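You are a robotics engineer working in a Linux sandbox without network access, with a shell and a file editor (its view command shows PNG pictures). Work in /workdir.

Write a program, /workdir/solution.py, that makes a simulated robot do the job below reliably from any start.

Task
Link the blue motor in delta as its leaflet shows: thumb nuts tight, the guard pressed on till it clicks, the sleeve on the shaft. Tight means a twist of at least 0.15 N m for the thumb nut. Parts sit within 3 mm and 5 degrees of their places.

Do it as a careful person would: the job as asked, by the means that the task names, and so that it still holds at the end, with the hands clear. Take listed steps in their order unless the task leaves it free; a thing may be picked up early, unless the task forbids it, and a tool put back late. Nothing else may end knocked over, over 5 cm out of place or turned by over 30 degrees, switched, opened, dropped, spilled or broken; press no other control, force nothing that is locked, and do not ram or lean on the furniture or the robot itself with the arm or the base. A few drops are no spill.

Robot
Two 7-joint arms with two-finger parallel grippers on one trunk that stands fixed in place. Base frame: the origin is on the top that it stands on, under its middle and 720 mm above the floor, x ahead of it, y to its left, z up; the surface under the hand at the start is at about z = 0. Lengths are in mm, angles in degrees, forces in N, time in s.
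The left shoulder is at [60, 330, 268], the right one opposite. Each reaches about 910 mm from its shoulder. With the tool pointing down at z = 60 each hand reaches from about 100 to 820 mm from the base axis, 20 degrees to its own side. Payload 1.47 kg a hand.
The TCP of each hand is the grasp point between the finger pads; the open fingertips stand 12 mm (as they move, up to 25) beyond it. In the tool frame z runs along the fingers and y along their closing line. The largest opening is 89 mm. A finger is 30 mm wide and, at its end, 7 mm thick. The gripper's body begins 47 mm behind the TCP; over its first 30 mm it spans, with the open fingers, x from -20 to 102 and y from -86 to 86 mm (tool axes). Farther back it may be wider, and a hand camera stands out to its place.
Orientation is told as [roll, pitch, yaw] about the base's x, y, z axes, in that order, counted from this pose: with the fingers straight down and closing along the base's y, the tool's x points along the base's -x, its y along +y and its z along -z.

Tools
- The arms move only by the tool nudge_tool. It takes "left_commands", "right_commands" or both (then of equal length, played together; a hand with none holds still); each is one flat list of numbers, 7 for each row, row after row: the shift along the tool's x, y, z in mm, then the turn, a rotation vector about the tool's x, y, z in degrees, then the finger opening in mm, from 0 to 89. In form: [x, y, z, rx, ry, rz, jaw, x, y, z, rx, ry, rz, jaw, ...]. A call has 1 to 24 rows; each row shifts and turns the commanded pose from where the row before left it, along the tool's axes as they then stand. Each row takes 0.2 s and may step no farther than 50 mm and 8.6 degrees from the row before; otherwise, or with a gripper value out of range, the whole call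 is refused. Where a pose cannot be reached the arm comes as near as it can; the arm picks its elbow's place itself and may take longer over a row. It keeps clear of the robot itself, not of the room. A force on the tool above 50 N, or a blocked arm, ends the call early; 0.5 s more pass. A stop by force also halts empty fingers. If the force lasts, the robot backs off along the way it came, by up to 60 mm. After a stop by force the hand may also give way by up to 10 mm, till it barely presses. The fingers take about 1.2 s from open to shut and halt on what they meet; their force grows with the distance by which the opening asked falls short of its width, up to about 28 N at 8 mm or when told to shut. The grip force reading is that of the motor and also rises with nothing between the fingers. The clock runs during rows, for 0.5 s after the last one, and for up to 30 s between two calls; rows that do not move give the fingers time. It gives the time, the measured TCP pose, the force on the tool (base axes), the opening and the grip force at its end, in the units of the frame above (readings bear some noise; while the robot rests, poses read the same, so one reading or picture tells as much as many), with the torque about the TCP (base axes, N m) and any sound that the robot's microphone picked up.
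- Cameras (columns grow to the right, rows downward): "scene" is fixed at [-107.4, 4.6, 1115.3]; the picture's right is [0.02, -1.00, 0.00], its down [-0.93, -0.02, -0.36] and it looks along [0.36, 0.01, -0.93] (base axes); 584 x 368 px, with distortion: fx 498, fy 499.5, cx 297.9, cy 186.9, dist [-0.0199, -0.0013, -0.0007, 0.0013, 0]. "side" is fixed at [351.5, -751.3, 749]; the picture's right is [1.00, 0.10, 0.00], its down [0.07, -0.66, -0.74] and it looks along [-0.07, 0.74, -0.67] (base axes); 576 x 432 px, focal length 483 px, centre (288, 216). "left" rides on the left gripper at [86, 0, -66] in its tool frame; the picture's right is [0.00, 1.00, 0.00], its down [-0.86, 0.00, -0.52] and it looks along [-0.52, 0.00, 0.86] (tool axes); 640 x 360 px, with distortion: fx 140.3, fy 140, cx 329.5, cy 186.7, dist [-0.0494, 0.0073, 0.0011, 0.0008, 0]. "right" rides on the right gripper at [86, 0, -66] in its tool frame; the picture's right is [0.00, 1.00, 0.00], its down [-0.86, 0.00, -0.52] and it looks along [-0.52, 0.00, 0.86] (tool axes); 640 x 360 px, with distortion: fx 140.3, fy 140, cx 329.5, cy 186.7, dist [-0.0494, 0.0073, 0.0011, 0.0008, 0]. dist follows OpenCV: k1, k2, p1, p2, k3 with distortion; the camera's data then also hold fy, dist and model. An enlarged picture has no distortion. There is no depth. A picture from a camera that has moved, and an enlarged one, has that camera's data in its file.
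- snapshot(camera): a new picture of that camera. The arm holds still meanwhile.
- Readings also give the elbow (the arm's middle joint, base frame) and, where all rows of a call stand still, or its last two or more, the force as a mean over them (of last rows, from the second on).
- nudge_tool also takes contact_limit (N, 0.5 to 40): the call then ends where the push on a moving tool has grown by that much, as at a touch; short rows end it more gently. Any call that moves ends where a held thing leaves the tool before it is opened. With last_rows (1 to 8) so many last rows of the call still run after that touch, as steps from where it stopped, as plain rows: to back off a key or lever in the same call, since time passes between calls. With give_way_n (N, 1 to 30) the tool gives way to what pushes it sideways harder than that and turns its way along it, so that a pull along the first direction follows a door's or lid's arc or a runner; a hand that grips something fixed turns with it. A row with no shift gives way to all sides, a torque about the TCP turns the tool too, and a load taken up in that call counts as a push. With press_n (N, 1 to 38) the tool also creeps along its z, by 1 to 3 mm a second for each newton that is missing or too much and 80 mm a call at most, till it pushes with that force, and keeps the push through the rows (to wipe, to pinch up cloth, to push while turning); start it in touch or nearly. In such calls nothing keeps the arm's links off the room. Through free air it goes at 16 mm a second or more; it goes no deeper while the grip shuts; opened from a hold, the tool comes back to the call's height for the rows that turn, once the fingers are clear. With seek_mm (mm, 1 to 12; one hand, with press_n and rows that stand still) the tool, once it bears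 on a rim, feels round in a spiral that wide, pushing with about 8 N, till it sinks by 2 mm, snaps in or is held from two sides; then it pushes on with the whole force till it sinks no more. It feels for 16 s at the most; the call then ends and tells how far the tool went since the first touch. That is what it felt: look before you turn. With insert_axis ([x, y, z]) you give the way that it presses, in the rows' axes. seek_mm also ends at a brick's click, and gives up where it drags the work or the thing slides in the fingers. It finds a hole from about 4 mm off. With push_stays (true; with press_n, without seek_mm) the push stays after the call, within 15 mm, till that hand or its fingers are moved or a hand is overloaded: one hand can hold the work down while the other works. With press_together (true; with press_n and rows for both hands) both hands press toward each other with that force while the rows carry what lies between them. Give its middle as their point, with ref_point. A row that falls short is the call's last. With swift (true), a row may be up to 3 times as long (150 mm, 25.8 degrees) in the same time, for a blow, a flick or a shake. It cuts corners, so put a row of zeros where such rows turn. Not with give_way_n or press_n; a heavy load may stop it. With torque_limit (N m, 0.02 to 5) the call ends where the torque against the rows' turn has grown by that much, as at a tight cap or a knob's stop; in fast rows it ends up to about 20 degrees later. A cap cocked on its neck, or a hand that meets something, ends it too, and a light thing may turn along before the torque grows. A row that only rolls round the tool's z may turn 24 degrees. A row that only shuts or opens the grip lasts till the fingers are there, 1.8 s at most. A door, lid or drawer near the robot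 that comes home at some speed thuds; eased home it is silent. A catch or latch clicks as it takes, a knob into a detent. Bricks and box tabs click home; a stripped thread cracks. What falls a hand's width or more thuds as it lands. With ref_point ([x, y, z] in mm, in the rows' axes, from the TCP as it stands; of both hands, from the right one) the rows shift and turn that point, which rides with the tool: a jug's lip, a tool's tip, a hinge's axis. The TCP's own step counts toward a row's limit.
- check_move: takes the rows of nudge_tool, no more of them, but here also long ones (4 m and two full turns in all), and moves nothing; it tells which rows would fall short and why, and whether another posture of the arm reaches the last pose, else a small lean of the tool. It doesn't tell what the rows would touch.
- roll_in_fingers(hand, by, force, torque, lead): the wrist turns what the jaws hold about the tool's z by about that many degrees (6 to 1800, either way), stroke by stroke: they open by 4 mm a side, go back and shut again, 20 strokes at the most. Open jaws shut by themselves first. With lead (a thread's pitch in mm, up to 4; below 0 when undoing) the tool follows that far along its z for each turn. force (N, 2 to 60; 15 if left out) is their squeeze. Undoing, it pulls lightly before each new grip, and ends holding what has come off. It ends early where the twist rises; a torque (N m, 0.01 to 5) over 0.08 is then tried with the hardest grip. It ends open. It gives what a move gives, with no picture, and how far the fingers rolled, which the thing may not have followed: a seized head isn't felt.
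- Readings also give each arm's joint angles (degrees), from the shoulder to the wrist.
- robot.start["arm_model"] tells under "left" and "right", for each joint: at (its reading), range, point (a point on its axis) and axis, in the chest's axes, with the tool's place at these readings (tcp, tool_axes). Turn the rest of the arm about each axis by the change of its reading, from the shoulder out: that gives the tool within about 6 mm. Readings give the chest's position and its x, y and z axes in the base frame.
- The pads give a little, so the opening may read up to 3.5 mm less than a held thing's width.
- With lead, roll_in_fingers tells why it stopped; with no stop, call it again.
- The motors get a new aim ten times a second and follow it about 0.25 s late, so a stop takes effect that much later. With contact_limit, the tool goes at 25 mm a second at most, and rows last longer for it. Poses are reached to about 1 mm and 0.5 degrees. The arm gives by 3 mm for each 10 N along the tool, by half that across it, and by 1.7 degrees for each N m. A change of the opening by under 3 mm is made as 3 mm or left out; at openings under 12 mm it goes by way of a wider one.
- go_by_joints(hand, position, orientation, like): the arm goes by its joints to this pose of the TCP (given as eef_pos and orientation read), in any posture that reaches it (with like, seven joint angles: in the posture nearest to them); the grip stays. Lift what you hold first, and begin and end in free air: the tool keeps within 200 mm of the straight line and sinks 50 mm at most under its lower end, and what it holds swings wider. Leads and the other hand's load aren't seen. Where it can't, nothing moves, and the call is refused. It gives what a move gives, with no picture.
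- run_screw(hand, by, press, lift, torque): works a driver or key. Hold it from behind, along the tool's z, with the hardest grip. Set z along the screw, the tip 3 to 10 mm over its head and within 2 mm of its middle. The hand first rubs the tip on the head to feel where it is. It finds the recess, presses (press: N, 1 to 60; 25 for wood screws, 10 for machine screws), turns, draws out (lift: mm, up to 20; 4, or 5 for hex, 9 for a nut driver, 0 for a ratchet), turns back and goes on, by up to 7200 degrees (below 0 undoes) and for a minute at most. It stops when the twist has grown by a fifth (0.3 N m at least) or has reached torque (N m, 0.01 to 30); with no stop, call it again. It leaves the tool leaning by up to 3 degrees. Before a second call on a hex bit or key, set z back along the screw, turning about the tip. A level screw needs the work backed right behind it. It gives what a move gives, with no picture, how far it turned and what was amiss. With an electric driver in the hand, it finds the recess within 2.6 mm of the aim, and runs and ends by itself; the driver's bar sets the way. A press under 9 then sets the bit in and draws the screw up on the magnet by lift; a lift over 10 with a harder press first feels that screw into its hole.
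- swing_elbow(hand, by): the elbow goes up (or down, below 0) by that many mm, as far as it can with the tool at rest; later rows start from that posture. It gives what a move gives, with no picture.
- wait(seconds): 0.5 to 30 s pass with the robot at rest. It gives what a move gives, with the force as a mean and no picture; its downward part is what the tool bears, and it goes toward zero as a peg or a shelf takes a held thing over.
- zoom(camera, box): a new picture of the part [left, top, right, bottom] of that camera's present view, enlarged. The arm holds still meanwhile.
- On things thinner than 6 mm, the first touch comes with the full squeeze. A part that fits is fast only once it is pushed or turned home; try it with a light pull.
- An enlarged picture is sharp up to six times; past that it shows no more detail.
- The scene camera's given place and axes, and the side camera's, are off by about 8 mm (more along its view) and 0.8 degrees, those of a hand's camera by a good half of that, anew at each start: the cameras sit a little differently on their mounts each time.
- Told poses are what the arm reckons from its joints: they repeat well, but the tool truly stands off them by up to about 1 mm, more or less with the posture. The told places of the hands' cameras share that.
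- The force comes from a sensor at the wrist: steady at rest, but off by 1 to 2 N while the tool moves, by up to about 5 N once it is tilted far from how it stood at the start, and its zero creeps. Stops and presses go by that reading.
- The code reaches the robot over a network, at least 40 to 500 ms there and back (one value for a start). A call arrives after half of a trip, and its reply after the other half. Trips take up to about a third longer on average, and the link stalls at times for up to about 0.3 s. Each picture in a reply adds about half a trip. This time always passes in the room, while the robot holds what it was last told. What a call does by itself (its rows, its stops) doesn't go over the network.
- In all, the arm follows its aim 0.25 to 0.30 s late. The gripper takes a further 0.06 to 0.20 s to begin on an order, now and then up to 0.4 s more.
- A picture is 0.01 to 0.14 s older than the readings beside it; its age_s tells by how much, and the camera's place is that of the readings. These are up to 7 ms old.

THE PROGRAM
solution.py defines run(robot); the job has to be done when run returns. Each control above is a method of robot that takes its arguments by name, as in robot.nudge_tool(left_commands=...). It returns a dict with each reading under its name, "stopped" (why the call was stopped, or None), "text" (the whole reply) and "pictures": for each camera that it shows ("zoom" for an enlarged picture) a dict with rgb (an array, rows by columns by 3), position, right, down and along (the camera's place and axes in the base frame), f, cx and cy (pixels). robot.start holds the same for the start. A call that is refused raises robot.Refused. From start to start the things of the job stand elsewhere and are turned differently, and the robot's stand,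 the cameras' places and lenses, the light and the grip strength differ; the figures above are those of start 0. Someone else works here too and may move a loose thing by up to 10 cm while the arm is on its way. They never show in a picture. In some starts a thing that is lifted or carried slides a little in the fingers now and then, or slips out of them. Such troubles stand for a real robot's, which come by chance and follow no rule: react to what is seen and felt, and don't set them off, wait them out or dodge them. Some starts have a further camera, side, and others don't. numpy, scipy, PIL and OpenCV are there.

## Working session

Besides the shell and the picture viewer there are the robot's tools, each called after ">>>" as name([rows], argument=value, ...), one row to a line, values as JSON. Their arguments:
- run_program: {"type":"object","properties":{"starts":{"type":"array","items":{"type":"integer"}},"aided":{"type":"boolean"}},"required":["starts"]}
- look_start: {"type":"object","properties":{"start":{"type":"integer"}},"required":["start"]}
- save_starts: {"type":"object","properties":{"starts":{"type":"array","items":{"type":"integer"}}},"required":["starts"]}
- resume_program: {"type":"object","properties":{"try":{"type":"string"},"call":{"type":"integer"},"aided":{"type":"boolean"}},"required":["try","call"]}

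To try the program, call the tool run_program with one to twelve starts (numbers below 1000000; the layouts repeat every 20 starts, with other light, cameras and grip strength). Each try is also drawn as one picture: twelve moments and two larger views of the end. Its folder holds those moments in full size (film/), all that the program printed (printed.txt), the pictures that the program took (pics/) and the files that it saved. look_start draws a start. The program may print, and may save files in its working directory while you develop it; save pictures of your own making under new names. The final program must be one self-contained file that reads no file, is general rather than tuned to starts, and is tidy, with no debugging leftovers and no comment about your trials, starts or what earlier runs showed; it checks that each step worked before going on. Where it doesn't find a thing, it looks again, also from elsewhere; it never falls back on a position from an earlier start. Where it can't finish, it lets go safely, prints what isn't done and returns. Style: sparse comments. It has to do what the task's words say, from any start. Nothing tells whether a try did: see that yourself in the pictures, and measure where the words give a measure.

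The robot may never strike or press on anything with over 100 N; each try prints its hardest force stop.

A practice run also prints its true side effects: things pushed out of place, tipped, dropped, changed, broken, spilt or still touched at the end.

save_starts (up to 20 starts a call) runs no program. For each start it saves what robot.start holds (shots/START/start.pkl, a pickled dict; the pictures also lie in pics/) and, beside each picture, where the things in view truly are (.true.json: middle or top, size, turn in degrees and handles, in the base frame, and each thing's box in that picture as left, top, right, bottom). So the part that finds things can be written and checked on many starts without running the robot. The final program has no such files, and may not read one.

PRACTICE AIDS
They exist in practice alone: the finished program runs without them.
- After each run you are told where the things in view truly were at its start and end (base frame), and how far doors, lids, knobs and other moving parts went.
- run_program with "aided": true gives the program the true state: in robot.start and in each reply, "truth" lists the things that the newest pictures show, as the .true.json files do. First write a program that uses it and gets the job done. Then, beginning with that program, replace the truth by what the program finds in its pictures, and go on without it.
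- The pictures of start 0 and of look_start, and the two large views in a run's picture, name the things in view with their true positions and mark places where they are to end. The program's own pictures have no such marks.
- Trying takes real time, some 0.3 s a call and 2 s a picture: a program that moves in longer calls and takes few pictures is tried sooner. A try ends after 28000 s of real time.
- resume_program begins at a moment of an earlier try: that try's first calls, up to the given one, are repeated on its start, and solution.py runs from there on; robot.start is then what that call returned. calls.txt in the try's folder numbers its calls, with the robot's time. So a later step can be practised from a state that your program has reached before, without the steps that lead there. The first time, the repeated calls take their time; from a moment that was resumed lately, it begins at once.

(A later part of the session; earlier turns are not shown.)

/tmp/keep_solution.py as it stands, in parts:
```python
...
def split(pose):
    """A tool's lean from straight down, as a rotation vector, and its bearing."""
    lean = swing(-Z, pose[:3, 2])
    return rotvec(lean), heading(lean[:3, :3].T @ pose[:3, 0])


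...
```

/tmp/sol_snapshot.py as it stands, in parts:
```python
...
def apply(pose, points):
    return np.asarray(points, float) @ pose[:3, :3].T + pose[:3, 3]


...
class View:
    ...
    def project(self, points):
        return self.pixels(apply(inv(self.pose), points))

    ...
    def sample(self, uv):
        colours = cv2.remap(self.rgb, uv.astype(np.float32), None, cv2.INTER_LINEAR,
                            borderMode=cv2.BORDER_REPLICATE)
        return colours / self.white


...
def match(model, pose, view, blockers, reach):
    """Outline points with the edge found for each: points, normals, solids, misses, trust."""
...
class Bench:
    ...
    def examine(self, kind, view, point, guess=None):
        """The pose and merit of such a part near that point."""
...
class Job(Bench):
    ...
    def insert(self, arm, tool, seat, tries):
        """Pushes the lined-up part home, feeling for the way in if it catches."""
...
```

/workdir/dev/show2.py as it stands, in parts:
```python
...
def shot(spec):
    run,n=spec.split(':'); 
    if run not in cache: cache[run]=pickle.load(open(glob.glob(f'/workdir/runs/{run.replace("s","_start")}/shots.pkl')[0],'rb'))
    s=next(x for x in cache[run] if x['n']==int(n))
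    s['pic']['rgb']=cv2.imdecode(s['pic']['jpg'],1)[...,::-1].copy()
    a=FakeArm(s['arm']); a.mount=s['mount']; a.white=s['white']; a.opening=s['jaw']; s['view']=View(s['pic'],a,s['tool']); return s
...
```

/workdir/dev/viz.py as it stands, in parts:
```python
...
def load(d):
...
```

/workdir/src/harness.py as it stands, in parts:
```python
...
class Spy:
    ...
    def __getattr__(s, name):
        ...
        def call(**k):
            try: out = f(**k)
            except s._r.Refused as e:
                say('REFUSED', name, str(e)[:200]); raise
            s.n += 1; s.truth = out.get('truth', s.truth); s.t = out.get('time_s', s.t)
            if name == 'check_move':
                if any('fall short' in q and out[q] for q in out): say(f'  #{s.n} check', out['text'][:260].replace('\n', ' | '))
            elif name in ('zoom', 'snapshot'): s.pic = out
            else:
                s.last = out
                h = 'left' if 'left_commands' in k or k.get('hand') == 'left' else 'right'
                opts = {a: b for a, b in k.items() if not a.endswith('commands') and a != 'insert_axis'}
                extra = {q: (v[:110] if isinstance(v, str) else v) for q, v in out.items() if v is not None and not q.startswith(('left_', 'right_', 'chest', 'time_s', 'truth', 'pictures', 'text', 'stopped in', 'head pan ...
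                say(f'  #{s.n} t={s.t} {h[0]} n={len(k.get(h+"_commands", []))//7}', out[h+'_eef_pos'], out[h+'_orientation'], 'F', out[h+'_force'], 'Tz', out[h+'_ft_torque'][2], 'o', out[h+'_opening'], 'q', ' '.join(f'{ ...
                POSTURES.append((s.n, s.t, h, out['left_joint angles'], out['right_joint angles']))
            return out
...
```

View /workdir/pics/show.png

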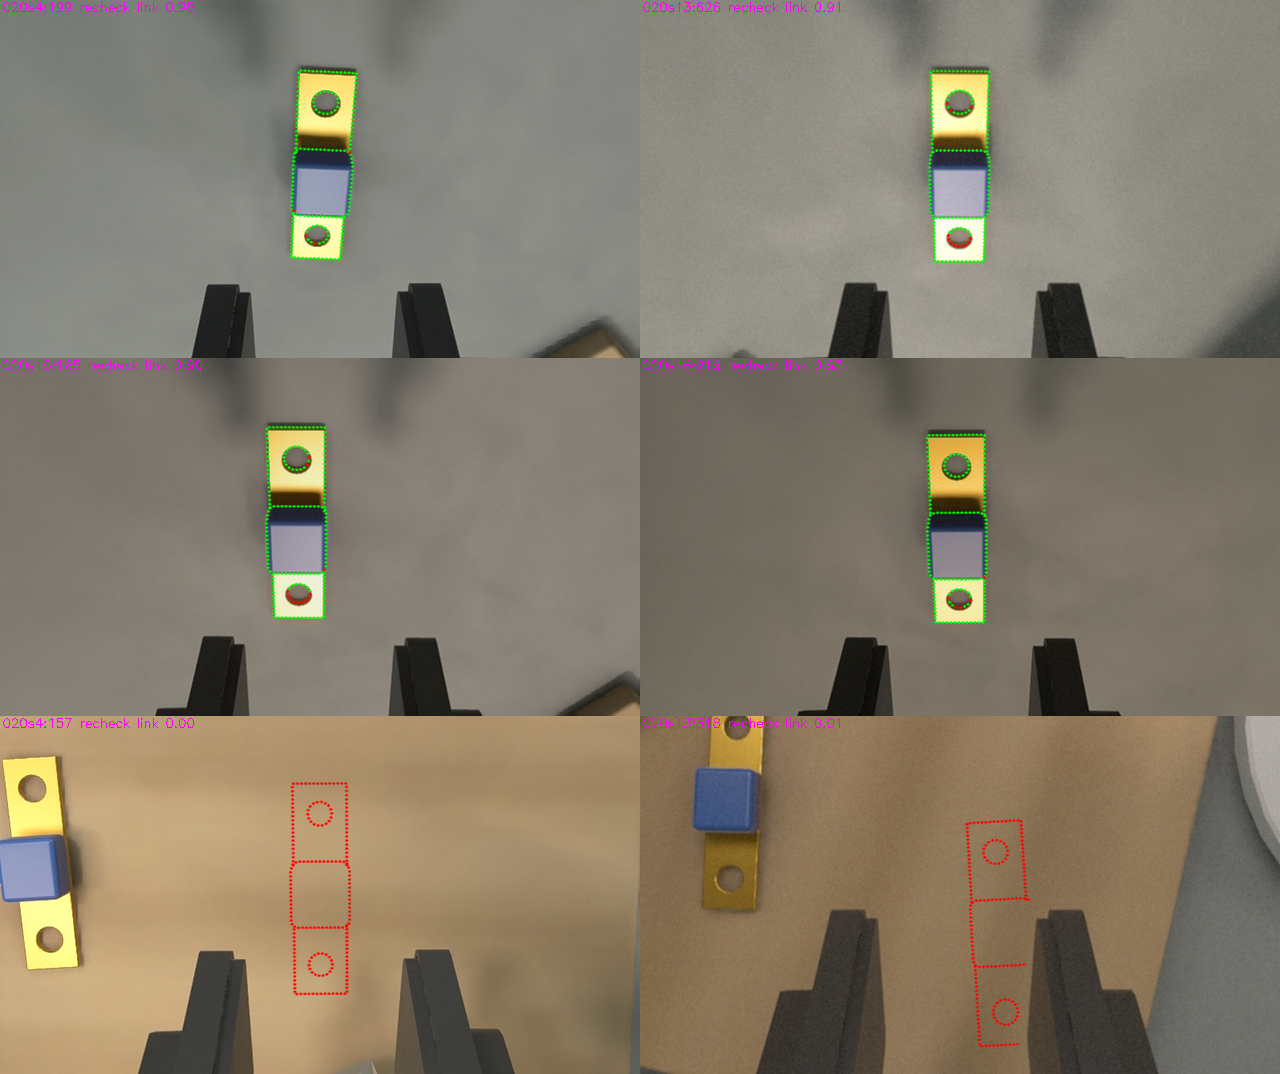

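```bash
cd /workdir/dev; cat > /tmp/c.py <<'EOF'
import sys; sys.path.insert(0,'/workdir/dev')
from show2 import *
for sp in '020s4:199 020s13:626 020s15:165 020s16:219'.split():
    s=shot(sp); k,pose,sc=max(s['fits'],key=lambda f:f[2]); v=s['view']
    print(sp,v.sample(v.project(apply(pose,[[(0,0,10.8),(13,0,1.7),(-13,0,1.7),(25,0,1.7),(-25,0,1.7),(0,20,0)]])))[0].round().tolist())
EOF
python3 /tmp/c.py; cd ..; sed -n 140,182p runs/020_start4/log.txt | cut -c1-250; echo; sed -n 372,400p runs/020_start13/log.txt | cut -c1-250
```

```text
020s4:199 [[132.0, 136.0, 164.0], [100.0, 103.0, 113.0], [257.0, 218.0, 97.0], [258.0, 250.0, 152.0], [258.0, 215.0, 91.0], [106.0, 104.0, 99.0]]
020s13:626 [[162.0, 158.0, 177.0], [164.0, 160.0, 156.0], [256.0, 246.0, 139.0], [256.0, 254.0, 220.0], [256.0, 228.0, 103.0], [128.0, 121.0, 110.0]]
020s15:165 [[137.0, 132.0, 149.0], [234.0, 210.0, 113.0], [145.0, 131.0, 131.0], [233.0, 204.0, 101.0], [234.0, 235.0, 193.0], [103.0, 97.0, 88.0]]
020s16:219 [[112.0, 108.0, 124.0], [195.0, 143.0, 46.0], [129.0, 124.0, 103.0], [209.0, 155.0, 46.0], [230.0, 229.0, 155.0], [91.0, 88.0, 80.0]]
  #122 t=226.9 l n=0 [202.6, 286.0, 98.8] [0.2, -12.1, 179.4] F [-0.5, -0.3, 0.3] Tz -0.01 o 24.8 q 27 -54 -17 177 -11 68 22 ez 481 {'hand': 'left', 'by': 300.0} {'left hand out of reach, approached as far as the arm can': 'row 1'}
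  #123 check left hand would fall short: row 6, 7 (row 6: the arm would meet the robot's body; short by 50.0 mm and 0.0 degrees; another posture of the arm reaches the last pose)
  #124 check left hand would fall short: row 6, 7 (row 6: the arm would meet the robot's body; short by 50.0 mm and 0.0 degrees; another posture of the arm reaches the last pose)
  #126 t=234.0 l n=10 [113.9, 92.8, 99.6] [13.5, 11.2, -109.8] F [0.1, -0.3, 0.3] Tz 0.01 o 24.8 q 92 -30 -3 167 -23 51 175 ez 549  {"left joints allow a turn about the tool's z of": [360.0, -60.0]}
approach -> True
examine -> #127 link [123.4  89.6  13.4] tilt 28 x-107 merit 0.87
recheck -> True
  #128 check left hand would fall short: row 2 (row 2: the arm would meet the robot's body; short by 20.0 mm and 0.0 degrees; another posture of the arm reaches the last pose)
  #129 check left hand would fall short: row 1, 2, 3 (row 1: the arm would meet the robot's body; short by 6.0 mm and 6.0 degrees; another posture of the arm reaches the last pose)
  #130 check left hand would fall short: row 3, 4, 5 (row 3: the arm would meet the robot's body; short by 39.0 mm and 1.0 degrees; another posture of the arm reaches the last pose)
  #131 check left hand would fall short: row 3, 4, 5 (row 3: the arm would meet the robot's body; short by 45.0 mm and 0.0 degrees; another posture of the arm reaches the last pose)
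  #132 check left hand would fall short: row 3, 4, 5 (row 3: the arm would meet the robot's body; short by 47.0 mm and 0.0 degrees; another posture of the arm reaches the last pose)
  #133 check left hand would fall short: row 2, 3 (row 2: the arm would meet the robot's body; short by 59.0 mm and 1.0 degrees; another posture of the arm reaches the last pose)
  #134 check left hand would fall short: row 3, 4, 5 (row 3: the arm would meet the robot's body; short by 5.0 mm and 0.0 degrees; another posture of the arm reaches the last pose)
  #135 check left hand would fall short: row 3, 4, 5 (row 3: the arm would meet the robot's body; short by 5.0 mm and 0.0 degrees; another posture of the arm reaches the last pose)
  #136 check left hand would fall short: row 3, 4, 5 (row 3: the arm would meet the robot's body; short by 9.0 mm and 0.0 degrees; another posture of the arm reaches the last pose)
  #138 t=249.2 l n=24 [155.5, 587.9, 289.5] [0.5, 0.7, -152.4] F [-0.5, -0.5, 0.1] Tz 0.0 o 24.8 q 50 -104 -32 131 -55 140 38 ez 240  {"left joints allow a turn about the tool's z of": [140.0, -280.0]}
  #139 t=250.3 l n=1 [151.8, 600.1, 289.3] [0.1, 0.2, -160.4] F [-0.3, -0.2, 0.4] Tz 0.0 o 24.8 q 50 -104 -32 130 -57 142 28 ez 240  {"left joints allow a turn about the tool's z of": [120.0, -290.0]}
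  #140 t=253.0 l n=0 [151.9, 600.3, 289.7] [0.2, 0.1, -160.4] F [-0.3, -0.5, 0.3] Tz 0.0 o 24.8 q -54 -40 -13 140 -8 79 -43 ez 526 {'hand': 'left', 'by': 300.0} 
  #141 t=254.3 r n=0 [150.7, -599.9, 291.0] [0.1, -0.1, 160.0] F [-0.1, 0.3, -0.3] Tz 0.0 o 44.8 q -58 -40 -10 140 -7 79 -44 ez 527 {'hand': 'right', 'by': 300.0} {'right hand out of reach, approached as far as the arm can': 'row 1'}
  #142 check right hand would fall short: row 5, 9 (row 5: the arm would meet the other arm; short by 10.0 mm and 1.0 degrees; no clear posture reaches the last pose from here; it does with the tool turned by [5.0, 14.0, 1.0] degrees about the base a
  #143 check right hand would fall short: row 5, 6, 7, 8, 9 (row 5: the arm would meet the other arm; short by 10.0 mm and 1.0 degrees; no clear posture reaches the last pose from here; it does with the tool turned by [5.0, 14.0, 1.0] degrees about t
  #145 t=261.1 l n=24 [114.5, 96.0, 96.5] [11.7, 11.5, -109.4] F [0.0, -1.0, 0.8] Tz 0.04 o 24.8 q 15 -106 77 160 69 100 101 ez 201  {"left joints allow a turn about the tool's z of": [0.0, -70.0]}
approach -> True
pick left link hold 0 [121.5  98.3  36.9] z[ 0.25  0.11 -0.96] x70.2
  #146 t=262.2 l n=5 [114.7, 95.8, 96.2] [11.6, 11.4, -109.5] F [0.0, -0.1, 0.7] Tz 0.0 o 24.8 q 15 -106 77 161 69 100 101 ez 201 {'contact_limit': 6} {'left hand out of reach, approached as far as the arm can': "row 1 (row 1: the arm would meet the 
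  #147 t=263.2 l n=1 [113.6, 94.7, 96.0] [11.6, 11.4, -110.0] F [0.1, -0.3, 0.3] Tz 0.02 o 24.8 q 16 -106 77 161 69 100 101 ez 201  {"left joints allow a turn about the tool's z of": [0.0, -70.0]}
pick -> WARN
attempt -> False
attempt ======== link 2 t=263.2 real=531 cpu=67
  #148 t=267.3 l n=0 [113.6, 94.7, 96.1] [11.6, 11.4, -110.0] F [0.0, -0.2, 0.3] Tz 0.01 o 24.8 q 16 -106 77 161 69 100 101 ez 201 {'hand': 'left', 'by': 300.0} {'left hand out of reach, approached as far as the arm can': 'row 1'}
  #149 check left hand would fall short: row 1, 2, 3, 4 (row 1: the arm would meet the robot's body; short by 9.0 mm and 12.0 degrees; another posture of the arm reaches the last pose)
  #150 check left hand would fall short: row 2, 4 (row 2: the arm would meet the robot's body; short by 4.0 mm and 5.0 degrees; another posture of the arm reaches the last pose)
  #151 check left hand would fall short: row 3, 4 (row 3: the arm would meet the robot's body; short by 52.0 mm and 0.0 degrees; another posture of the arm reaches the last pose)
  #152 check left hand would fall short: row 3, 4 (row 3: the arm would meet the robot's body; short by 53.0 mm and 0.0 degrees; another posture of the arm reaches the last pose)
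  #153 t=270.8 l n=0 [113.6, 94.7, 96.1] [11.6, 11.4, -110.0] F [0.0, -0.3, 0.3] Tz 0.01 o 24.8 q 16 -106 77 161 69 100 101 ez 201 {'hand': 'left', 'by': 300.0} {'left hand out of reach, approached as far as the arm can': 'row 1'}
  #155 t=276.8 l n=24 [181.1, 219.9, 129.4] [10.9, 0.2, 79.7] F [-0.9, -0.6, -0.1] Tz -0.03 o 24.8 q 21 -56 16 173 18 74 -78 ez 474  {"left joints allow a turn about the tool's z of": [170.0, -220.0]}
  #156 t=280.3 l n=13 [214.9, 286.3, 99.0] [-0.3, 24.2, -0.4] F [-0.9, -0.2, -0.1] Tz -0.01 o 24.8 q 26 -32 -18 166 -4 68 -165 ez 543  {"left joints allow a turn about the tool's z of": [70.0, -360.0]}
approach -> True
examine -> #157 link [203.5 275.8  17.5] tilt 90 x165 merit 0.00
look_again WARN link [195.83 285.79  15.56]
look_from [-60.05 274.35]
  #159 t=287.8 l n=24 [287.7, 228.0, 223.0] [0.3, -7.8, 178.8] F [-0.5, -0.1, 0.3] Tz 0.0 o 88.8 q -9 -43 25 149 18 80 3 ez 515  {"left joints allow a turn about the tool's z of": [280.0, -170.0]}

examine -> #300 nut [254.5 482.   10.2] tilt 90 x92 merit 0.15
examine -> #300 guard [275.7 477.1  37.3] tilt 0 x1 merit -0.05
examine -> #301 sleeve [189.1 341.6  20.2] tilt 90 x-16 merit 0.21
examine -> #301 nut [183.7 342.2  20.8] tilt 180 x3 merit 0.25
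examine -> #302 link [216.1 335.1  14.7] tilt 0 x-4 merit 0.10
examine -> #303 nut [155.1 482.2  10.2] tilt 90 x-92 merit 0.18
examine -> #303 guard [184.6 477.7  27.9] tilt 0 x121 merit -0.03
look_from -> guard[322, 346, 37] nut[138, 54, 22] nut[385, -231, 22] nut[360, 36, 22] nut[341, -254, 22] nut[226, -92, 22] nut[99, -68, 11] sleeve[195, -161, 21] link[184, 407, 15]
  #304 t=426.0 l n=0 [300.6, 354.3, 284.2] [0.1, 0.0, -89.9] F [-0.4, -0.2, 0.0] Tz -0.02 o 88.5 q 158 50 -169 146 9 83 74 ez 497 {'hand': 'left', 'by': 300.0} {'left hand out of reach, approached as far as the arm can': 'row 1', 'stops so far': 1}
  #306 t=428.1 l n=7 [176.6, 431.0, 96.9] [0.2, -35.0, -76.1] F [-0.3, -0.5, 0.2] Tz 0.02 o 25.1 q 100 29 -168 168 25 73 18 ez 550  {"left joints allow a turn about the tool's z of": [190.0, -220.0], 'stops so far': 1}
approach -> True
examine -> #307 link [184.3 407.1  14.7] tilt 0 x104 merit 0.89
recheck -> True
  #309 t=431.6 l n=1 [179.1, 431.1, 96.2] [-0.4, -34.8, -75.8] F [-0.6, -0.2, 0.0] Tz 0.05 o 25.1 q 98 28 -165 167 26 73 18 ez 550  {"left joints allow a turn about the tool's z of": [190.0, -220.0], 'stops so far': 1}
approach -> True
pick left link hold 0 [182.8 413.1  38.9] z[ 0.14 -0.56 -0.82] x103.9
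  #310 t=434.0 l n=5 [182.6, 416.8, 52.7] [-0.5, -34.8, -75.8] F [-0.5, -0.2, -0.2] Tz 0.04 o 25.1 q 91 22 -152 171 34 64 13 ez 557 {'contact_limit': 6} {"left joints allow a turn about the tool's z of": [190.0, -190.0], 'stops so far': 1}
  #311 t=435.6 l n=5 [183.5, 413.2, 38.6] [-0.4, -34.8, -75.8] F [-0.6, -0.3, 0.1] Tz 0.05 o 25.1 q 88 19 -147 172 37 60 12 ez 560 {'contact_limit': 6} {"left joints allow a turn about the tool's z of": [190.0, -110.0], 'stops so far': 1}
  #312 t=437.0 l n=1 [183.5, 413.2, 38.6] [0.2, -34.7, -76.1] F [-0.7, -0.4, 0.2] Tz 0.06 o 0.0 q 88 19 -148 172 38 60 11 ez 559  {"left joints allow a turn about the tool's z of": [190.0, -110.0], 'stops so far': 1}
  #313 t=438.4 l n=1 [183.5, 413.1, 38.5] [0.2, -34.7, -76.1] F [-0.5, -0.3, 0.3] Tz 0.05 o 24.7 q 88 19 -148 172 38 60 11 ez 559  {"left joints allow a turn about the tool's z of": [190.0, -110.0], 'stops so far': 1}
  #314 t=439.9 l n=4 [178.8, 430.8, 96.7] [-0.2, -35.0, -76.3] F [-0.4, -0.3, -0.4] Tz 0.03 o 24.7 q 83 31 -149 166 32 77 12 ez 542  {"left joints allow a turn about the tool's z of": [190.0, -220.0], 'stops so far': 1}
pick -> WARN
attempt -> False
attempt ======== link 2 t=439.9 real=882 cpu=142
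  #315 t=442.6 l n=0 [178.8, 430.8, 96.7] [-0.2, -35.1, -76.4] F [-0.5, -0.3, 0.2] Tz 0.03 o 24.7 q 91 29 -158 167 29 75 15 ez 548 {'hand': 'left', 'by': 300.0} {'left hand out of reach, approached as far as the arm can': 'row 1', 'stops so far': 1}
  #317 t=448.1 l n=24 [178.7, 431.1, 96.1] [-0.2, 35.2, 104.0] F [-0.6, -0.5, 0.1] Tz 0.05 o 24.7 q 90 30 -157 167 30 75 -166 ez 547  {"left joints allow a turn about the tool's z of": [10.0, -360.0], 'stops so far': 1}
approach -> True
examine -> #318 link [194.3 416.5  16.6] tilt 90 x-12 merit 0.00
look_again WARN link [184.26 407.07  14.74]
```

```bash
cd /workdir; sed -i "s/'stopped in', 'head pan'))/'stopped in', 'head pan', 'left joints', 'right joints', 'stops so far'))/" src/harness.py; cat > dev/lg.sh <<'EOF'
#!/bin/bash
# lg.sh run start from to : log lines, short
sed -n "$3,$4p" /workdir/runs/$1_start$2/log.txt | grep -v "^examine.*merit \(-\|0\.[0-3]\)" | sed -E 's/\{?"(left|right) joints allow[^]]*\],? ?//; s/.stops so far.: [0-9]+//; s/hand out of reach, approached as far as the arm can/SHORT/; s/hand would fall short//; s/another posture of the arm reaches the last pose/other posture/; s/no clear posture reaches the last pose from here/none/; s/the arm would meet/meets/; s/stopped in row//; s/the force on the tool changed/force/; s/.contact_limit.: /cl/;s/, / /g' | cut -c1-${5:-200}
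EOF
chmod +x dev/lg.sh; grep -n "stopped'" runs/020_start13/log.txt | grep -v "contact_limit\|torque_limit\|press_n" | cut -c1-330; grep -n "^sight_motor\|^calib" runs/020_start13/log.txt | cut -c1-110 | head -40
```

```text
293:  #236 t=346.9 l n=6 [195.8, 113.0, 285.4] [-0.3, 0.3, -89.3] F [-0.5, 0.4, -0.2] Tz -0.02 o 88.5 q 77 116 -173 125 34 169 19 ez 184  {'stopped': 'stopped in row 3 (left hand): the arm was blocked; the commanded pose is now the measured one', "left joints allow a turn about the tool's z of": [10.0, -40.0], 'the left upper ar
402:  #320 t=455.5 l n=24 [289.7, 337.4, 275.2] [5.1, -4.1, -123.7] F [-0.6, -0.1, 0.1] Tz -0.01 o 88.5 q 67 99 -147 141 48 136 -27 ez 265  {'stopped': 'stopped in row 23 (left hand): the arm was blocked (upper arm on something outside); the commanded pose is now', "left joints allow a turn about the tool's z of": [210.0, -130.0
479:  #374 t=524.2 l n=6 [195.4, 113.4, 283.4] [-0.5, 0.3, -89.3] F [0.2, -0.2, 0.2] Tz -0.02 o 88.5 q 77 117 -173 126 34 169 18 ez 182  {'stopped': 'stopped in row 3 (left hand): the arm was blocked (upper arm on something outside); the commanded pose is now ', "left joints allow a turn about the tool's z of": [10.0, -40.0], 't
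1919:  #1491 t=2128.1 l n=4 [323.7, 347.5, 135.7] [0.0, -0.2, 117.4] F [0.3, -0.1, 0.2] Tz -0.03 o 0.0 q 14 -37 -18 164 -14 52 -55 ez 532  {'stopped': 'stopped in row 4 (left hand): the held thing left the tool; the commanded pose is now the measured one', "left joints allow a turn about the tool's z of": [160.0, -290.0], 'harde
14:calibrate -> True left [253.1 109.9 155.2] z[0. 0. 1.] x-0.2 mount [0.32 0.02 2.9 ] white [0.99 1.   1.01]
44:calibrate -> True right [252.4 110.3 156.6] z[0. 0. 1.] x-0.2 mount [-3.31  0.79  1.62] white [0.99 1.02 0.
219:sight_motor -> #182 True [253.7 109.7 155.3] z[0. 0. 1.] x0.1 0.87
580:sight_motor -> #455 True [253.3 109.7 155.2] z[-0.  0.  1.] x0.2 0.71
1287:sight_motor -> #931 WARN [253.3 109.7 155.2] z[-0.  0.  1.] x0.2 0.27
1290:sight_motor -> #935 WARN [253.3 109.7 155.2] z[-0.  0.  1.] x0.2 0.24
1293:sight_motor -> #939 WARN [253.3 109.7 155.2] z[-0.  0.  1.] x0.2 0.3
1299:sight_motor -> #947 True [280.4 122.7 155.5] z[-0.  0.  1.] x8.4 0.67
1354:sight_motor -> #987 True [279.6 122.9 154.5] z[-0.  0.  1.] x9.1 0.77
1386:sight_motor -> #1011 True [279.7 124.  154.5] z[-0.  0.  1.] x9.4 0.78
1471:sight_motor -> #1088 True [279.7 123.9 155.8] z[0. 0. 1.] x8.9 0.79
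1553:sight_motor -> #1161 True [279.6 123.7 156.3] z[0. 0. 1.] x8.9 0.73
1634:sight_motor -> #1233 True [279.4 123.6 156.3] z[-0.  0.  1.] x9.1 0.85
1720:sight_motor -> #1311 True [280.1 123.5 155.1] z[-0.  0.  1.] x9.3 0.77
1838:sight_motor -> #1414 True [280.8 123.7 156.4] z[-0.  0.  1.] x9.0 0.74
1907:sight_motor -> #1481 True [280.  123.6 154.8] z[-0.  0.  1.] x9.0 0.86
1930:sight_motor -> #1498 True [280.  123.8 154.6] z[-0.  0.  1.] x9.1 0.86
```

```bash
cd /workdir; grep -h -o "'the [a-z ]*': '[^']*'" runs/020_start*/log.txt | cut -c1-130 | sort | uniq -c | sort -rn | head -20; grep -c "arm was blocked" runs/020_start*/log.txt; dev/lg.sh 020 13 250 300 330
```

```text
runs/020_start10/log.txt:0
runs/020_start12/log.txt:0
runs/020_start13/log.txt:3
runs/020_start14/log.txt:0
runs/020_start15/log.txt:0
runs/020_start16/log.txt:0
runs/020_start17/log.txt:0
runs/020_start18/log.txt:0
runs/020_start19/log.txt:0
runs/020_start4/log.txt:0
runs/020_start6/log.txt:0
runs/020_start7/log.txt:0
look_from -> guard[322 346 37] nut[138 54 22] nut[385 -231 22] nut[360 36 22] nut[341 -254 22] nut[226 -92 22] nut[99 -68 11] sleeve[195 -161 21]
look_from (-135 90)
  #211 t=316.7 r n=0 [254.5 -125.0 284.5] [0.2 -0.1 89.8] F [0.2 -0.9 0.0] Tz -0.01 o 88.9 q -121 40 170 141 -6 78 143 ez 526 {'hand': 'right' 'by': 300.0} {'right SHORT': 'row 1'}
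  #212 check right : row 2 3 (row 2: meets the other arm; short by 15.0 mm and 0.0 degrees; none)
  #213 check right : row 2 3 (row 2: meets the other arm; short by 15.0 mm and 0.0 degrees; none)
  #214 check right : row 2 3 (row 2: meets the other arm; short by 15.0 mm and 0.0 degrees; none)
  #215 check right : row 2 3 (row 2: meets the other arm; short by 15.0 mm and 0.0 degrees; none)
  #217 t=320.9 r n=16 [151.1 -600.4 290.3] [-0.3 0.4 160.2] F [0.2 -0.7 0.1] Tz -0.01 o 88.9 q -143 96 142 132 -54 130 19 ez 280  }
  #218 t=322.3 r n=0 [151.5 -600.4 290.6] [-0.1 0.1 160.1] F [0.1 -0.5 -0.1] Tz 0.0 o 88.9 q -174 69 136 136 -42 102 -3 ez 408 {'hand': 'right' 'by': 300.0} {'right SHORT': 'row 1'}
  #219 t=323.4 l n=0 [149.4 598.7 288.7] [0.2 0.0 -159.7] F [-0.4 0.3 0.0] Tz -0.01 o 88.5 q 101 39 -175 140 4 79 -55 ez 528 {'hand': 'left' 'by': 300.0} {'left SHORT': 'row 1'}
  #221 t=328.8 l n=20 [170.3 113.4 284.1] [0.1 0.4 -89.9] F [-0.3 0.5 0.3] Tz -0.02 o 88.5 q 80 117 -174 127 28 169 14 ez 181  }
examine -> #229 nut [390.7 107.   21.8] tilt 56 x-2 merit 0.44
examine -> #232 nut [390.2  79.1  21.9] tilt 55 x-1 merit 0.43
look_from -> guard[322 346 37] nut[138 54 22] nut[385 -231 22] nut[360 36 22] nut[341 -254 22] nut[226 -92 22] nut[99 -68 11] sleeve[195 -161 21]
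look_from (135 90)
  #234 t=345.8 l n=0 [169.8 113.5 284.2] [0.0 0.3 -90.1] F [-0.3 0.3 0.3] Tz -0.01 o 88.5 q 80 117 -174 127 28 169 14 ez 181 {'hand': 'left' 'by': 300.0} {'left SHORT': 'row 1'}
  #236 t=346.9 l n=6 [195.8 113.0 285.4] [-0.3 0.3 -89.3] F [-0.5 0.4 -0.2] Tz -0.02 o 88.5 q 77 116 -173 125 34 169 19 ez 184  {'stopped': ' 3 (left hand): the arm was blocked; the commanded pose is now the measured one' 'the left upper arm leant on something up to 16 N': '' }
  #237 t=347.8 l n=0 [195.8 113.3 285.5] [-0.3 0.3 -89.2] F [-0.4 0.2 -0.1] Tz -0.02 o 88.5 q 77 116 -173 125 34 169 19 ez 184 {'hand': 'left' 'by': 300.0} {'left SHORT': 'row 1' 'the left upper arm leant on something up to 11 N': '' }
  #239 t=352.3 l n=19 [150.7 600.0 289.2] [0.3 0.0 -160.4] F [-0.7 0.3 0.0] Tz -0.02 o 88.5 q 61 49 -147 139 24 86 -79 ez 495  'the left upper arm leant on something up to 9 N': '' }
  #240 t=353.5 l n=0 [150.5 599.8 289.0] [0.2 0.0 -160.2] F [-0.1 0.7 0.3] Tz -0.02 o 88.5 q 81 42 -160 140 14 80 -66 ez 519 {'hand': 'left' 'by': 300.0} {'left SHORT': 'row 1' }
  #241 t=354.4 r n=0 [151.5 -600.4 290.6] [-0.1 0.2 160.1] F [0.1 -0.4 -0.1] Tz -0.01 o 88.9 q -175 68 136 136 -41 101 -5 ez 414 {'hand': 'right' 'by': 300.0} {'right SHORT': 'row 1' }
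  #242 check right : row 7 (row 7: the arm is stretched; short by 30.0 mm and 6.0 degrees; none; it does with the tool turned by [30.0 0.0 0.0] degrees about the base axes)
  #243 check right : row 7 (row 7: the arm is stretched; short by 30.0 mm and 6.0 degrees; none; it does with the tool turned by [30.0 0.0 0.0] degrees about the base axes)
  #244 check right : row 7 (row 7: the arm is stretched; short by 30.0 mm and 6.0 degrees; none; it does with the tool turned by [30.0 0.0 0.0] degrees about the base axes)
```

View /workdir/runs/020_start13/film.png

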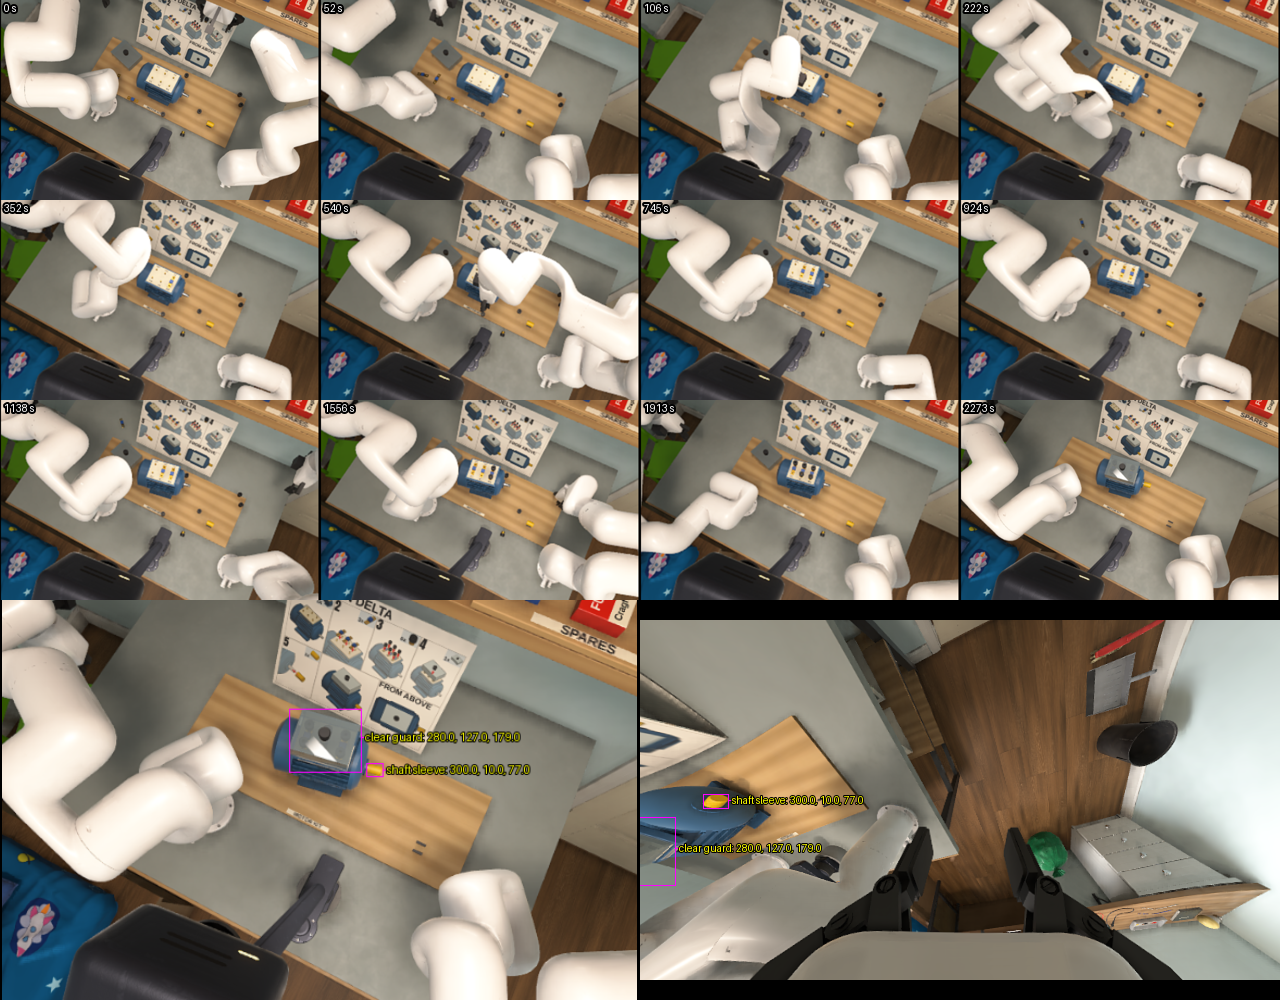

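```bash
cd /workdir; python3 - <<'EOF'
import pickle,glob,numpy as np
S=pickle.load(open('shots/0/start.pkl','rb'))
for k,v in S['arm_model']['left'].items(): print(k,v)
print([j['range'] for j in S['arm_model']['right']['joints']] if 'joints' in S['arm_model']['right'] else '')
EOF
python3 - <<'EOF'
import re,glob
for f in sorted(glob.glob('/workdir/runs/02[0]_*/log.txt'))+sorted(glob.glob('/workdir/runs/018_*/log.txt')):
    last={}; out=[]; low=0; fl=0; n=0
    for i,l in enumerate(open(f)):
        m=re.match(r"  #(\d+) t=\S+ ([lr]) n=(\d+) (\[.*?\]) .* q (.*) ez (-?\d+)",l)
        if not m: continue
        q=[int(x) for x in m[5].split()]; h=m[2]; n+=1
        low+=int(m[6])<330; fl+=abs(q[2])>100
        if h in last and (abs(q[2])>100)!=(abs(last[h][0][2])>100): out.append(f"L{i+1} {h} n={m[3]} {last[h][1]} {last[h][0][:4]} -> {m[4]} {q[:4]}")
        last[h]=(q,m[4])
    print(f.split('/')[-2],'low',low,'flipped',fl,'of',n)
    for o in out[:6]: print('    ',o)
EOF
```

```text
at [67.45, -38.31, -26.41, 117.58, -16.15, 97.41, -135.96]
range [[-175.0, 175.0], [-116.0, 118.0], [-175.0, 175.0], [-3.0, 181.0], [-175.0, 175.0], [-95.0, 178.0], [-175.0, 175.0]]
point [[60.0, 330.0, 0.0], [60.0, 330.0, 0.0], [-9.6, 497.8, 229.9], [26.1, 472.6, 259.1], [278.4, 258.8, 377.0], [278.4, 258.8, 377.0], [333.0, 206.0, 280.0]]
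axis [[0.0, 0.0, -1.0], [0.9236, 0.3834, 0.0], [0.2377, -0.5726, -0.7847], [0.6933, 0.6658, -0.2758], [-0.7131, 0.6892, -0.1288], [0.695, 0.7191, 0.0001], [0.0, -0.0002, 1.0]]
slides [False, False, False, False, False, False, False]
tcp [333.0, 206.0, 130.2]
tool_axes [[-1.0, -0.0003, 0.0], [-0.0003, 1.0, 0.0002], [0.0, 0.0002, -1.0]]

020_start10 low 1 flipped 0 of 1172
020_start12 low 0 flipped 0 of 531
020_start13 low 47 flipped 343 of 804
     L127 r n=0 [387.5, 65.5, 283.9] [-67, -63, 73, 94] -> [387.5, 65.8, 284.2] [-73, -14, 116, 99]
     L199 l n=0 [485.6, 500.1, 87.3] [81, -85, -95, 105] -> [485.2, 500.6, 87.2] [116, -34, -151, 106]
     L791 l n=14 [170.3, 553.3, 284.7] [106, 47, -173, 145] -> [220.2, 334.9, 95.3] [100, 76, -100, 153]
     L795 l n=0 [220.2, 334.9, 95.3] [100, 76, -100, 153] -> [220.0, 335.4, 95.8] [143, 20, -143, 158]
     L817 l n=3 [480.3, 465.7, 30.1] [99, -26, -117, 145] -> [468.6, 454.3, 86.0] [82, 1, -100, 149]
     L821 l n=7 [468.6, 454.3, 86.0] [82, 1, -100, 149] -> [485.1, 469.4, 87.8] [134, -10, -152, 132]
020_start14 low 8 flipped 48 of 565
     L566 r n=5 [255.1, -287.7, 54.4] [31, -80, -97, 175] -> [255.6, -284.0, 41.2] [33, -79, -102, 175]
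     L568 r n=4 [255.5, -283.8, 41.1] [33, -79, -102, 175] -> [254.1, -301.6, 98.7] [28, -87, -83, 173]
     L771 l n=21 [151.5, 600.8, 289.7] [-57, -39, -10, 140] -> [340.1, -162.8, 250.3] [-70, -33, 114, 89]
     L776 r n=22 [148.5, -598.8, 289.0] [-61, -40, -8, 140] -> [437.1, 122.0, 135.1] [-85, -44, 121, 93]
     L815 r n=5 [296.5, -469.6, 56.1] [-148, 42, 104, 162] -> [296.6, -468.6, 41.5] [-145, 39, 100, 162]
     L817 r n=4 [296.7, -467.4, 41.4] [-145, 39, 100, 162] -> [296.3, -471.2, 102.4] [-154, 49, 116, 159]
020_start15 low 7 flipped 70 of 252
     L191 l n=19 [199.0, 124.3, 88.4] [68, -31, -19, 170] -> [434.9, 495.6, 83.5] [53, -53, -104, 146]
     L385 l n=0 [488.3, 15.1, 287.2] [92, 72, -113, 89] -> [488.3, 15.2, 287.6] [70, 13, -38, 94]
     L673 r n=0 [168.0, 158.1, 285.1] [-31, -41, 83, 100] -> [168.0, 158.0, 285.0] [-32, -16, 101, 102]
     L674 r n=24 [168.0, 158.0, 285.0] [-32, -16, 101, 102] -> [171.3, -588.5, 288.7] [-4, -58, -40, 138]
     L783 l n=0 [489.0, 13.5, 282.9] [-82, -44, 90, 91] -> [490.1, 13.7, 284.7] [-103, -15, 134, 94]
     L892 l n=6 [300.5, 465.5, 285.1] [-171, 47, 153, 141] -> [455.7, 473.4, 87.6] [-96, 19, 76, 136]
020_start16 low 14 flipped 66 of 272
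     L656 r n=0 [169.6, 157.8, 284.3] [-33, -49, 79, 99] -> [169.9, 156.9, 284.9] [-37, -11, 108, 102]
020_start17 low 12 flipped 66 of 610
     L140 l n=13 [252.9, 260.1, 97.7] [4, -44, 23, 173] -> [251.3, -130.9, 210.8] [-52, -22, 109, 108]
     L177 l n=1 [194.3, 184.9, 38.1] [-82, 51, 101, 168] -> [194.5, 185.0, 38.0] [-81, 51, 100, 168]
     L178 l n=4 [194.5, 185.0, 38.0] [-81, 51, 100, 168] -> [204.0, 185.4, 97.4] [-87, 59, 115, 164]
020_start18 low 9 flipped 225 of 602
     L118 l n=0 [487.6, 13.0, 285.3] [-81, -42, 90, 92] -> [487.9, 13.4, 285.7] [-96, -16, 125, 94]
     L136 l n=5 [295.2, 285.7, 53.8] [-106, 78, 101, 168] -> [295.2, 285.8, 39.6] [-105, 77, 97, 168]
     L138 l n=4 [295.1, 285.8, 39.7] [-105, 77, 97, 168] -> [294.7, 285.5, 99.5] [-106, 81, 113, 165]
     L289 l n=12 [373.3, -29.5, 197.1] [-82, -5, 130, 119] -> [374.3, -29.9, 198.5] [-54, -18, 98, 118]
     L292 l n=12 [373.3, -29.9, 198.0] [-54, -18, 98, 118] -> [373.5, -29.4, 197.0] [-81, -5, 129, 118]
     L295 l n=12 [373.6, -29.5, 197.9] [-81, -5, 128, 118] -> [373.6, -29.3, 197.6] [-55, -16, 99, 118]
020_start19 low 0 flipped 0 of 503
020_start4 low 16 flipped 401 of 707
     L756 r n=0 [168.4, 157.9, 284.7] [-33, -51, 78, 99] -> [168.9, 158.1, 284.9] [-68, -5, 144, 102]
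     L1090 r n=5 [371.0, -368.5, 102.7] [-118, 49, 110, 154] -> [371.5, -368.6, 56.9] [-112, 45, 98, 155]
     L1093 r n=4 [371.6, -368.4, 43.4] [-109, 44, 94, 155] -> [371.0, -368.5, 102.9] [-118, 49, 110, 154]
     L1610 r n=6 [372.6, -417.6, 90.0] [-142, 33, 114, 160] -> [377.0, -413.2, 40.5] [-125, 21, 96, 161]
     L1613 r n=4 [376.2, -413.5, 29.8] [-119, 19, 90, 161] -> [372.5, -417.4, 90.7] [-143, 33, 114, 160]
020_start6 low 13 flipped 18 of 591
     L807 l n=0 [386.5, -38.9, 284.2] [-65, -64, 70, 99] -> [387.1, -38.1, 284.6] [-67, -7, 112, 104]
020_start7 low 3 flipped 214 of 586
     L129 l n=6 [200.7, -30.0, 96.6] [-2, -21, 78, 149] -> [208.4, -29.2, 46.2] [-28, -19, 105, 150]
     L132 l n=3 [207.6, -29.7, 37.3] [-32, -20, 110, 150] -> [201.0, -30.2, 96.1] [-2, -20, 78, 148]
     L189 l n=7 [435.9, 419.1, 225.7] [2, -40, -22, 170] -> [500.1, 466.6, 85.1] [90, -44, -116, 161]
     L263 r n=12 [321.5, 70.4, 197.0] [-47, -52, 83, 114] -> [321.1, 70.3, 197.3] [-61, -8, 116, 118]
     L266 r n=11 [321.3, 69.9, 196.7] [-60, -8, 115, 118] -> [321.3, 69.5, 195.0] [-47, -49, 84, 115]
     L269 r n=11 [320.9, 70.0, 196.9] [-47, -49, 84, 114] -> [321.2, 70.0, 197.2] [-61, -8, 116, 118]
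018_start10 low 9 flipped 6 of 288
     L416 r n=5 [279.6, -509.6, 83.1] [15, -46, -95, 156] -> [294.0, -495.9, 41.2] [27, -48, -106, 158]
     L419 r n=4 [298.4, -491.3, 29.0] [30, -48, -110, 158] -> [279.6, -509.7, 82.4] [15, -47, -95, 156]
     L534 r n=5 [332.7, -487.0, 80.6] [35, -12, -96, 154] -> [346.0, -473.1, 40.0] [53, -25, -111, 155]
     L537 r n=4 [351.1, -468.1, 27.3] [58, -29, -114, 155] -> [331.6, -487.3, 81.1] [34, -10, -94, 154]
018_start11 low 1 flipped 7 of 231
     L458 r n=18 [302.5, -275.3, 286.3] [-9, -49, 15, 145] -> [436.3, -352.3, 82.5] [64, -51, -102, 170]
     L471 r n=22 [435.6, -354.6, 83.6] [105, -26, -149, 159] -> [284.4, 22.9, 227.7] [73, 22, -7, 92]
018_start13 low 15 flipped 45 of 170
     L122 r n=0 [390.4, 66.0, 283.9] [-65, -54, 79, 94] -> [390.1, 64.7, 283.8] [-102, -8, 149, 99]
018_start14 low 17 flipped 73 of 232
     L380 l n=0 [216.1, -184.5, 284.2] [-46, -50, 86, 90] -> [216.2, -184.7, 284.2] [-59, -20, 122, 93]
     L386 r n=0 [489.5, -13.9, 282.2] [-82, -48, 86, 91] -> [490.4, -14.8, 283.1] [-99, -17, 128, 94]
018_start2 low 5 flipped 30 of 203
     L394 r n=18 [436.0, -398.3, 91.6] [-33, 18, 0, 126] -> [332.7, 18.7, 226.8] [-68, -43, 110, 90]
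     L420 r n=5 [294.7, -318.5, 101.8] [-140, 49, 135, 170] -> [294.9, -318.6, 55.5] [-112, 91, 100, 168]
     L423 r n=4 [295.3, -318.8, 47.4] [-110, 108, 96, 168] -> [294.4, -317.3, 101.1] [-107, 97, 111, 165]
018_start3 low 4 flipped 36 of 223
     L461 l n=0 [486.7, 15.3, 286.2] [-82, -54, 81, 91] -> [486.7, 15.7, 287.0] [-99, -15, 129, 95]
     L502 r n=0 [315.4, 59.3, 240.3] [-28, -44, 88, 119] -> [315.5, 59.0, 240.2] [-48, -8, 121, 117]
018_start4 low 12 flipped 0 of 251
018_start5 low 9 flipped 76 of 243
     L79 l n=0 [390.6, -37.1, 284.0] [-62, -53, 76, 100] -> [390.3, -37.0, 284.5] [-124, -3, 172, 104]
     L201 r n=5 [369.0, -125.5, 58.4] [-58, -9, 93, 149] -> [369.1, -126.4, 44.3] [-70, -11, 106, 149]
     L203 r n=4 [369.1, -126.3, 44.3] [-70, -11, 106, 149] -> [369.8, -126.0, 105.0] [-33, -17, 68, 146]
018_start6 low 9 flipped 171 of 296
     L200 l n=5 [230.3, 120.7, 97.0] [89, -84, -88, 168] -> [223.5, 108.5, 52.5] [94, -80, -101, 167]
     L203 l n=4 [222.3, 104.1, 39.2] [97, -80, -105, 167] -> [229.8, 120.6, 97.1] [88, -84, -88, 168]
     L233 l n=6 [461.3, 343.8, 91.0] [70, -40, -88, 156] -> [478.8, 343.5, 43.8] [85, -47, -103, 151]
     L236 l n=4 [479.1, 343.4, 33.7] [87, -49, -105, 151] -> [460.4, 343.2, 90.8] [70, -38, -88, 156]
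     L241 l n=13 [460.7, 343.8, 91.5] [73, -13, -86, 148] -> [484.7, 335.8, 89.7] [-131, -48, 113, 104]
     L297 l n=24 [251.6, -35.6, 207.9] [-78, -21, 123, 104] -> [354.6, 416.0, 280.2] [-108, -43, 61, 120]
018_start7 low 6 flipped 21 of 120
     L232 r n=0 [437.0, 65.3, 283.5] [-76, -54, 84, 87] -> [438.0, 64.6, 283.8] [-105, -16, 147, 91]
018_start8 low 22 flipped 17 of 212
     L301 r n=5 [239.8, -437.5, 82.8] [28, -84, -96, 147] -> [240.5, -416.7, 42.1] [29, -84, -104, 150]
     L304 r n=4 [240.7, -410.6, 29.6] [29, -84, -106, 150] -> [240.2, -438.0, 83.7] [28, -84, -96, 146]
     L308 r n=0 [240.2, -438.0, 83.7] [28, -84, -96, 146] -> [239.4, -437.9, 83.4] [61, -7, -120, 149]
     L329 r n=0 [293.1, 50.4, 240.0] [92, 84, -116, 87] -> [293.4, 50.2, 240.1] [70, 21, -32, 94]
     L335 r n=5 [281.6, -442.3, 82.8] [32, -93, -96, 145] -> [284.6, -421.7, 41.7] [32, -94, -104, 147]
     L338 r n=4 [286.0, -415.3, 28.9] [32, -94, -107, 147] -> [282.0, -441.9, 83.2] [32, -93, -96, 145]
018_start9 low 6 flipped 15 of 276
     L187 r n=5 [132.5, 19.9, 51.5] [-7, -9, 87, 152] -> [132.7, 19.9, 38.1] [-23, -9, 104, 152]
     L189 r n=4 [132.8, 20.1, 37.7] [-23, -9, 105, 152] -> [133.1, 20.0, 97.3] [14, -19, 66, 149]
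     L383 r n=5 [304.3, -508.7, 83.3] [18, -64, -99, 155] -> [318.0, -494.3, 42.0] [26, -64, -109, 156]
     L386 r n=4 [322.7, -490.3, 29.4] [29, -64, -112, 156] -> [303.5, -509.3, 83.7] [18, -64, -99, 155]
     L463 l n=0 [391.3, -39.1, 285.7] [-66, -62, 71, 98] -> [391.2, -38.1, 286.0] [-62, -11, 104, 103]
```

```bash
cd /workdir; grep -l "go_by_joints" runs/*/calls.txt | tr '\n' ' '; echo; grep -h -B1 -A1 "'like'\|REFUSED go_by" runs/01[2-7]_*/log.txt | cut -c1-330 | head -50; grep -h -A14 "def .*(.*):" runs/015_start0/solution.py | grep -B12 -A6 go_by_joints | head -60
```

```text
runs/015_start0/calls.txt 
unwind WARN
  #923 t=1220.0 l n=0 [329.7, 400.3, 299.6] [0.2, -0.1, -165.0] F [0.2, -0.2, -0.3] Tz 0.0 o 31.6 q7 16.8 {'hand': 'left', 'position': [330.0, 400.0, 300.0], 'orientation': [0, 0, -165.0], 'like': [-15, -30, 0, 100, 0, 90, 0]} 
  #925 t=1222.1 l n=6 [149.5, 599.5, 290.9] [-0.3, 0.1, -160.1] F [0.5, -0.1, 0.0] Tz -0.01 o 32.0 q7 -10.1  
        rest = pointing_down((150, 600 * arm.side, TRAVEL_Z + 10), 20 * arm.side)
        for _ in range(2):
            if self.travel(arm, rest, heights=[TRAVEL_Z]):
                break
            arm.move(frame((*arm.aim[:2, 3], TRAVEL_Z), arm.aim[:3, :3]))
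            self.unwind(arm)
        arm.parked = True

    def unwind(self, arm):
        """Goes by the joints to an easy posture beside the arm's own shoulder."""
        pose = pointing_down((330, 400 * arm.side, TRAVEL_Z + 20), 15 * arm.side)
        try:
            arm.read(self.robot.go_by_joints(
                hand=arm.name, position=pose[:3, 3].tolist(),
                orientation=[0, 0, float(wrap(bearing(pose) + 180))],
                like=[-15 * arm.side, -30, 0, 100, 0, 90, 0]))
        except self.robot.Refused:
            return
        arm.aim, arm.adrift = arm.pose, True
```

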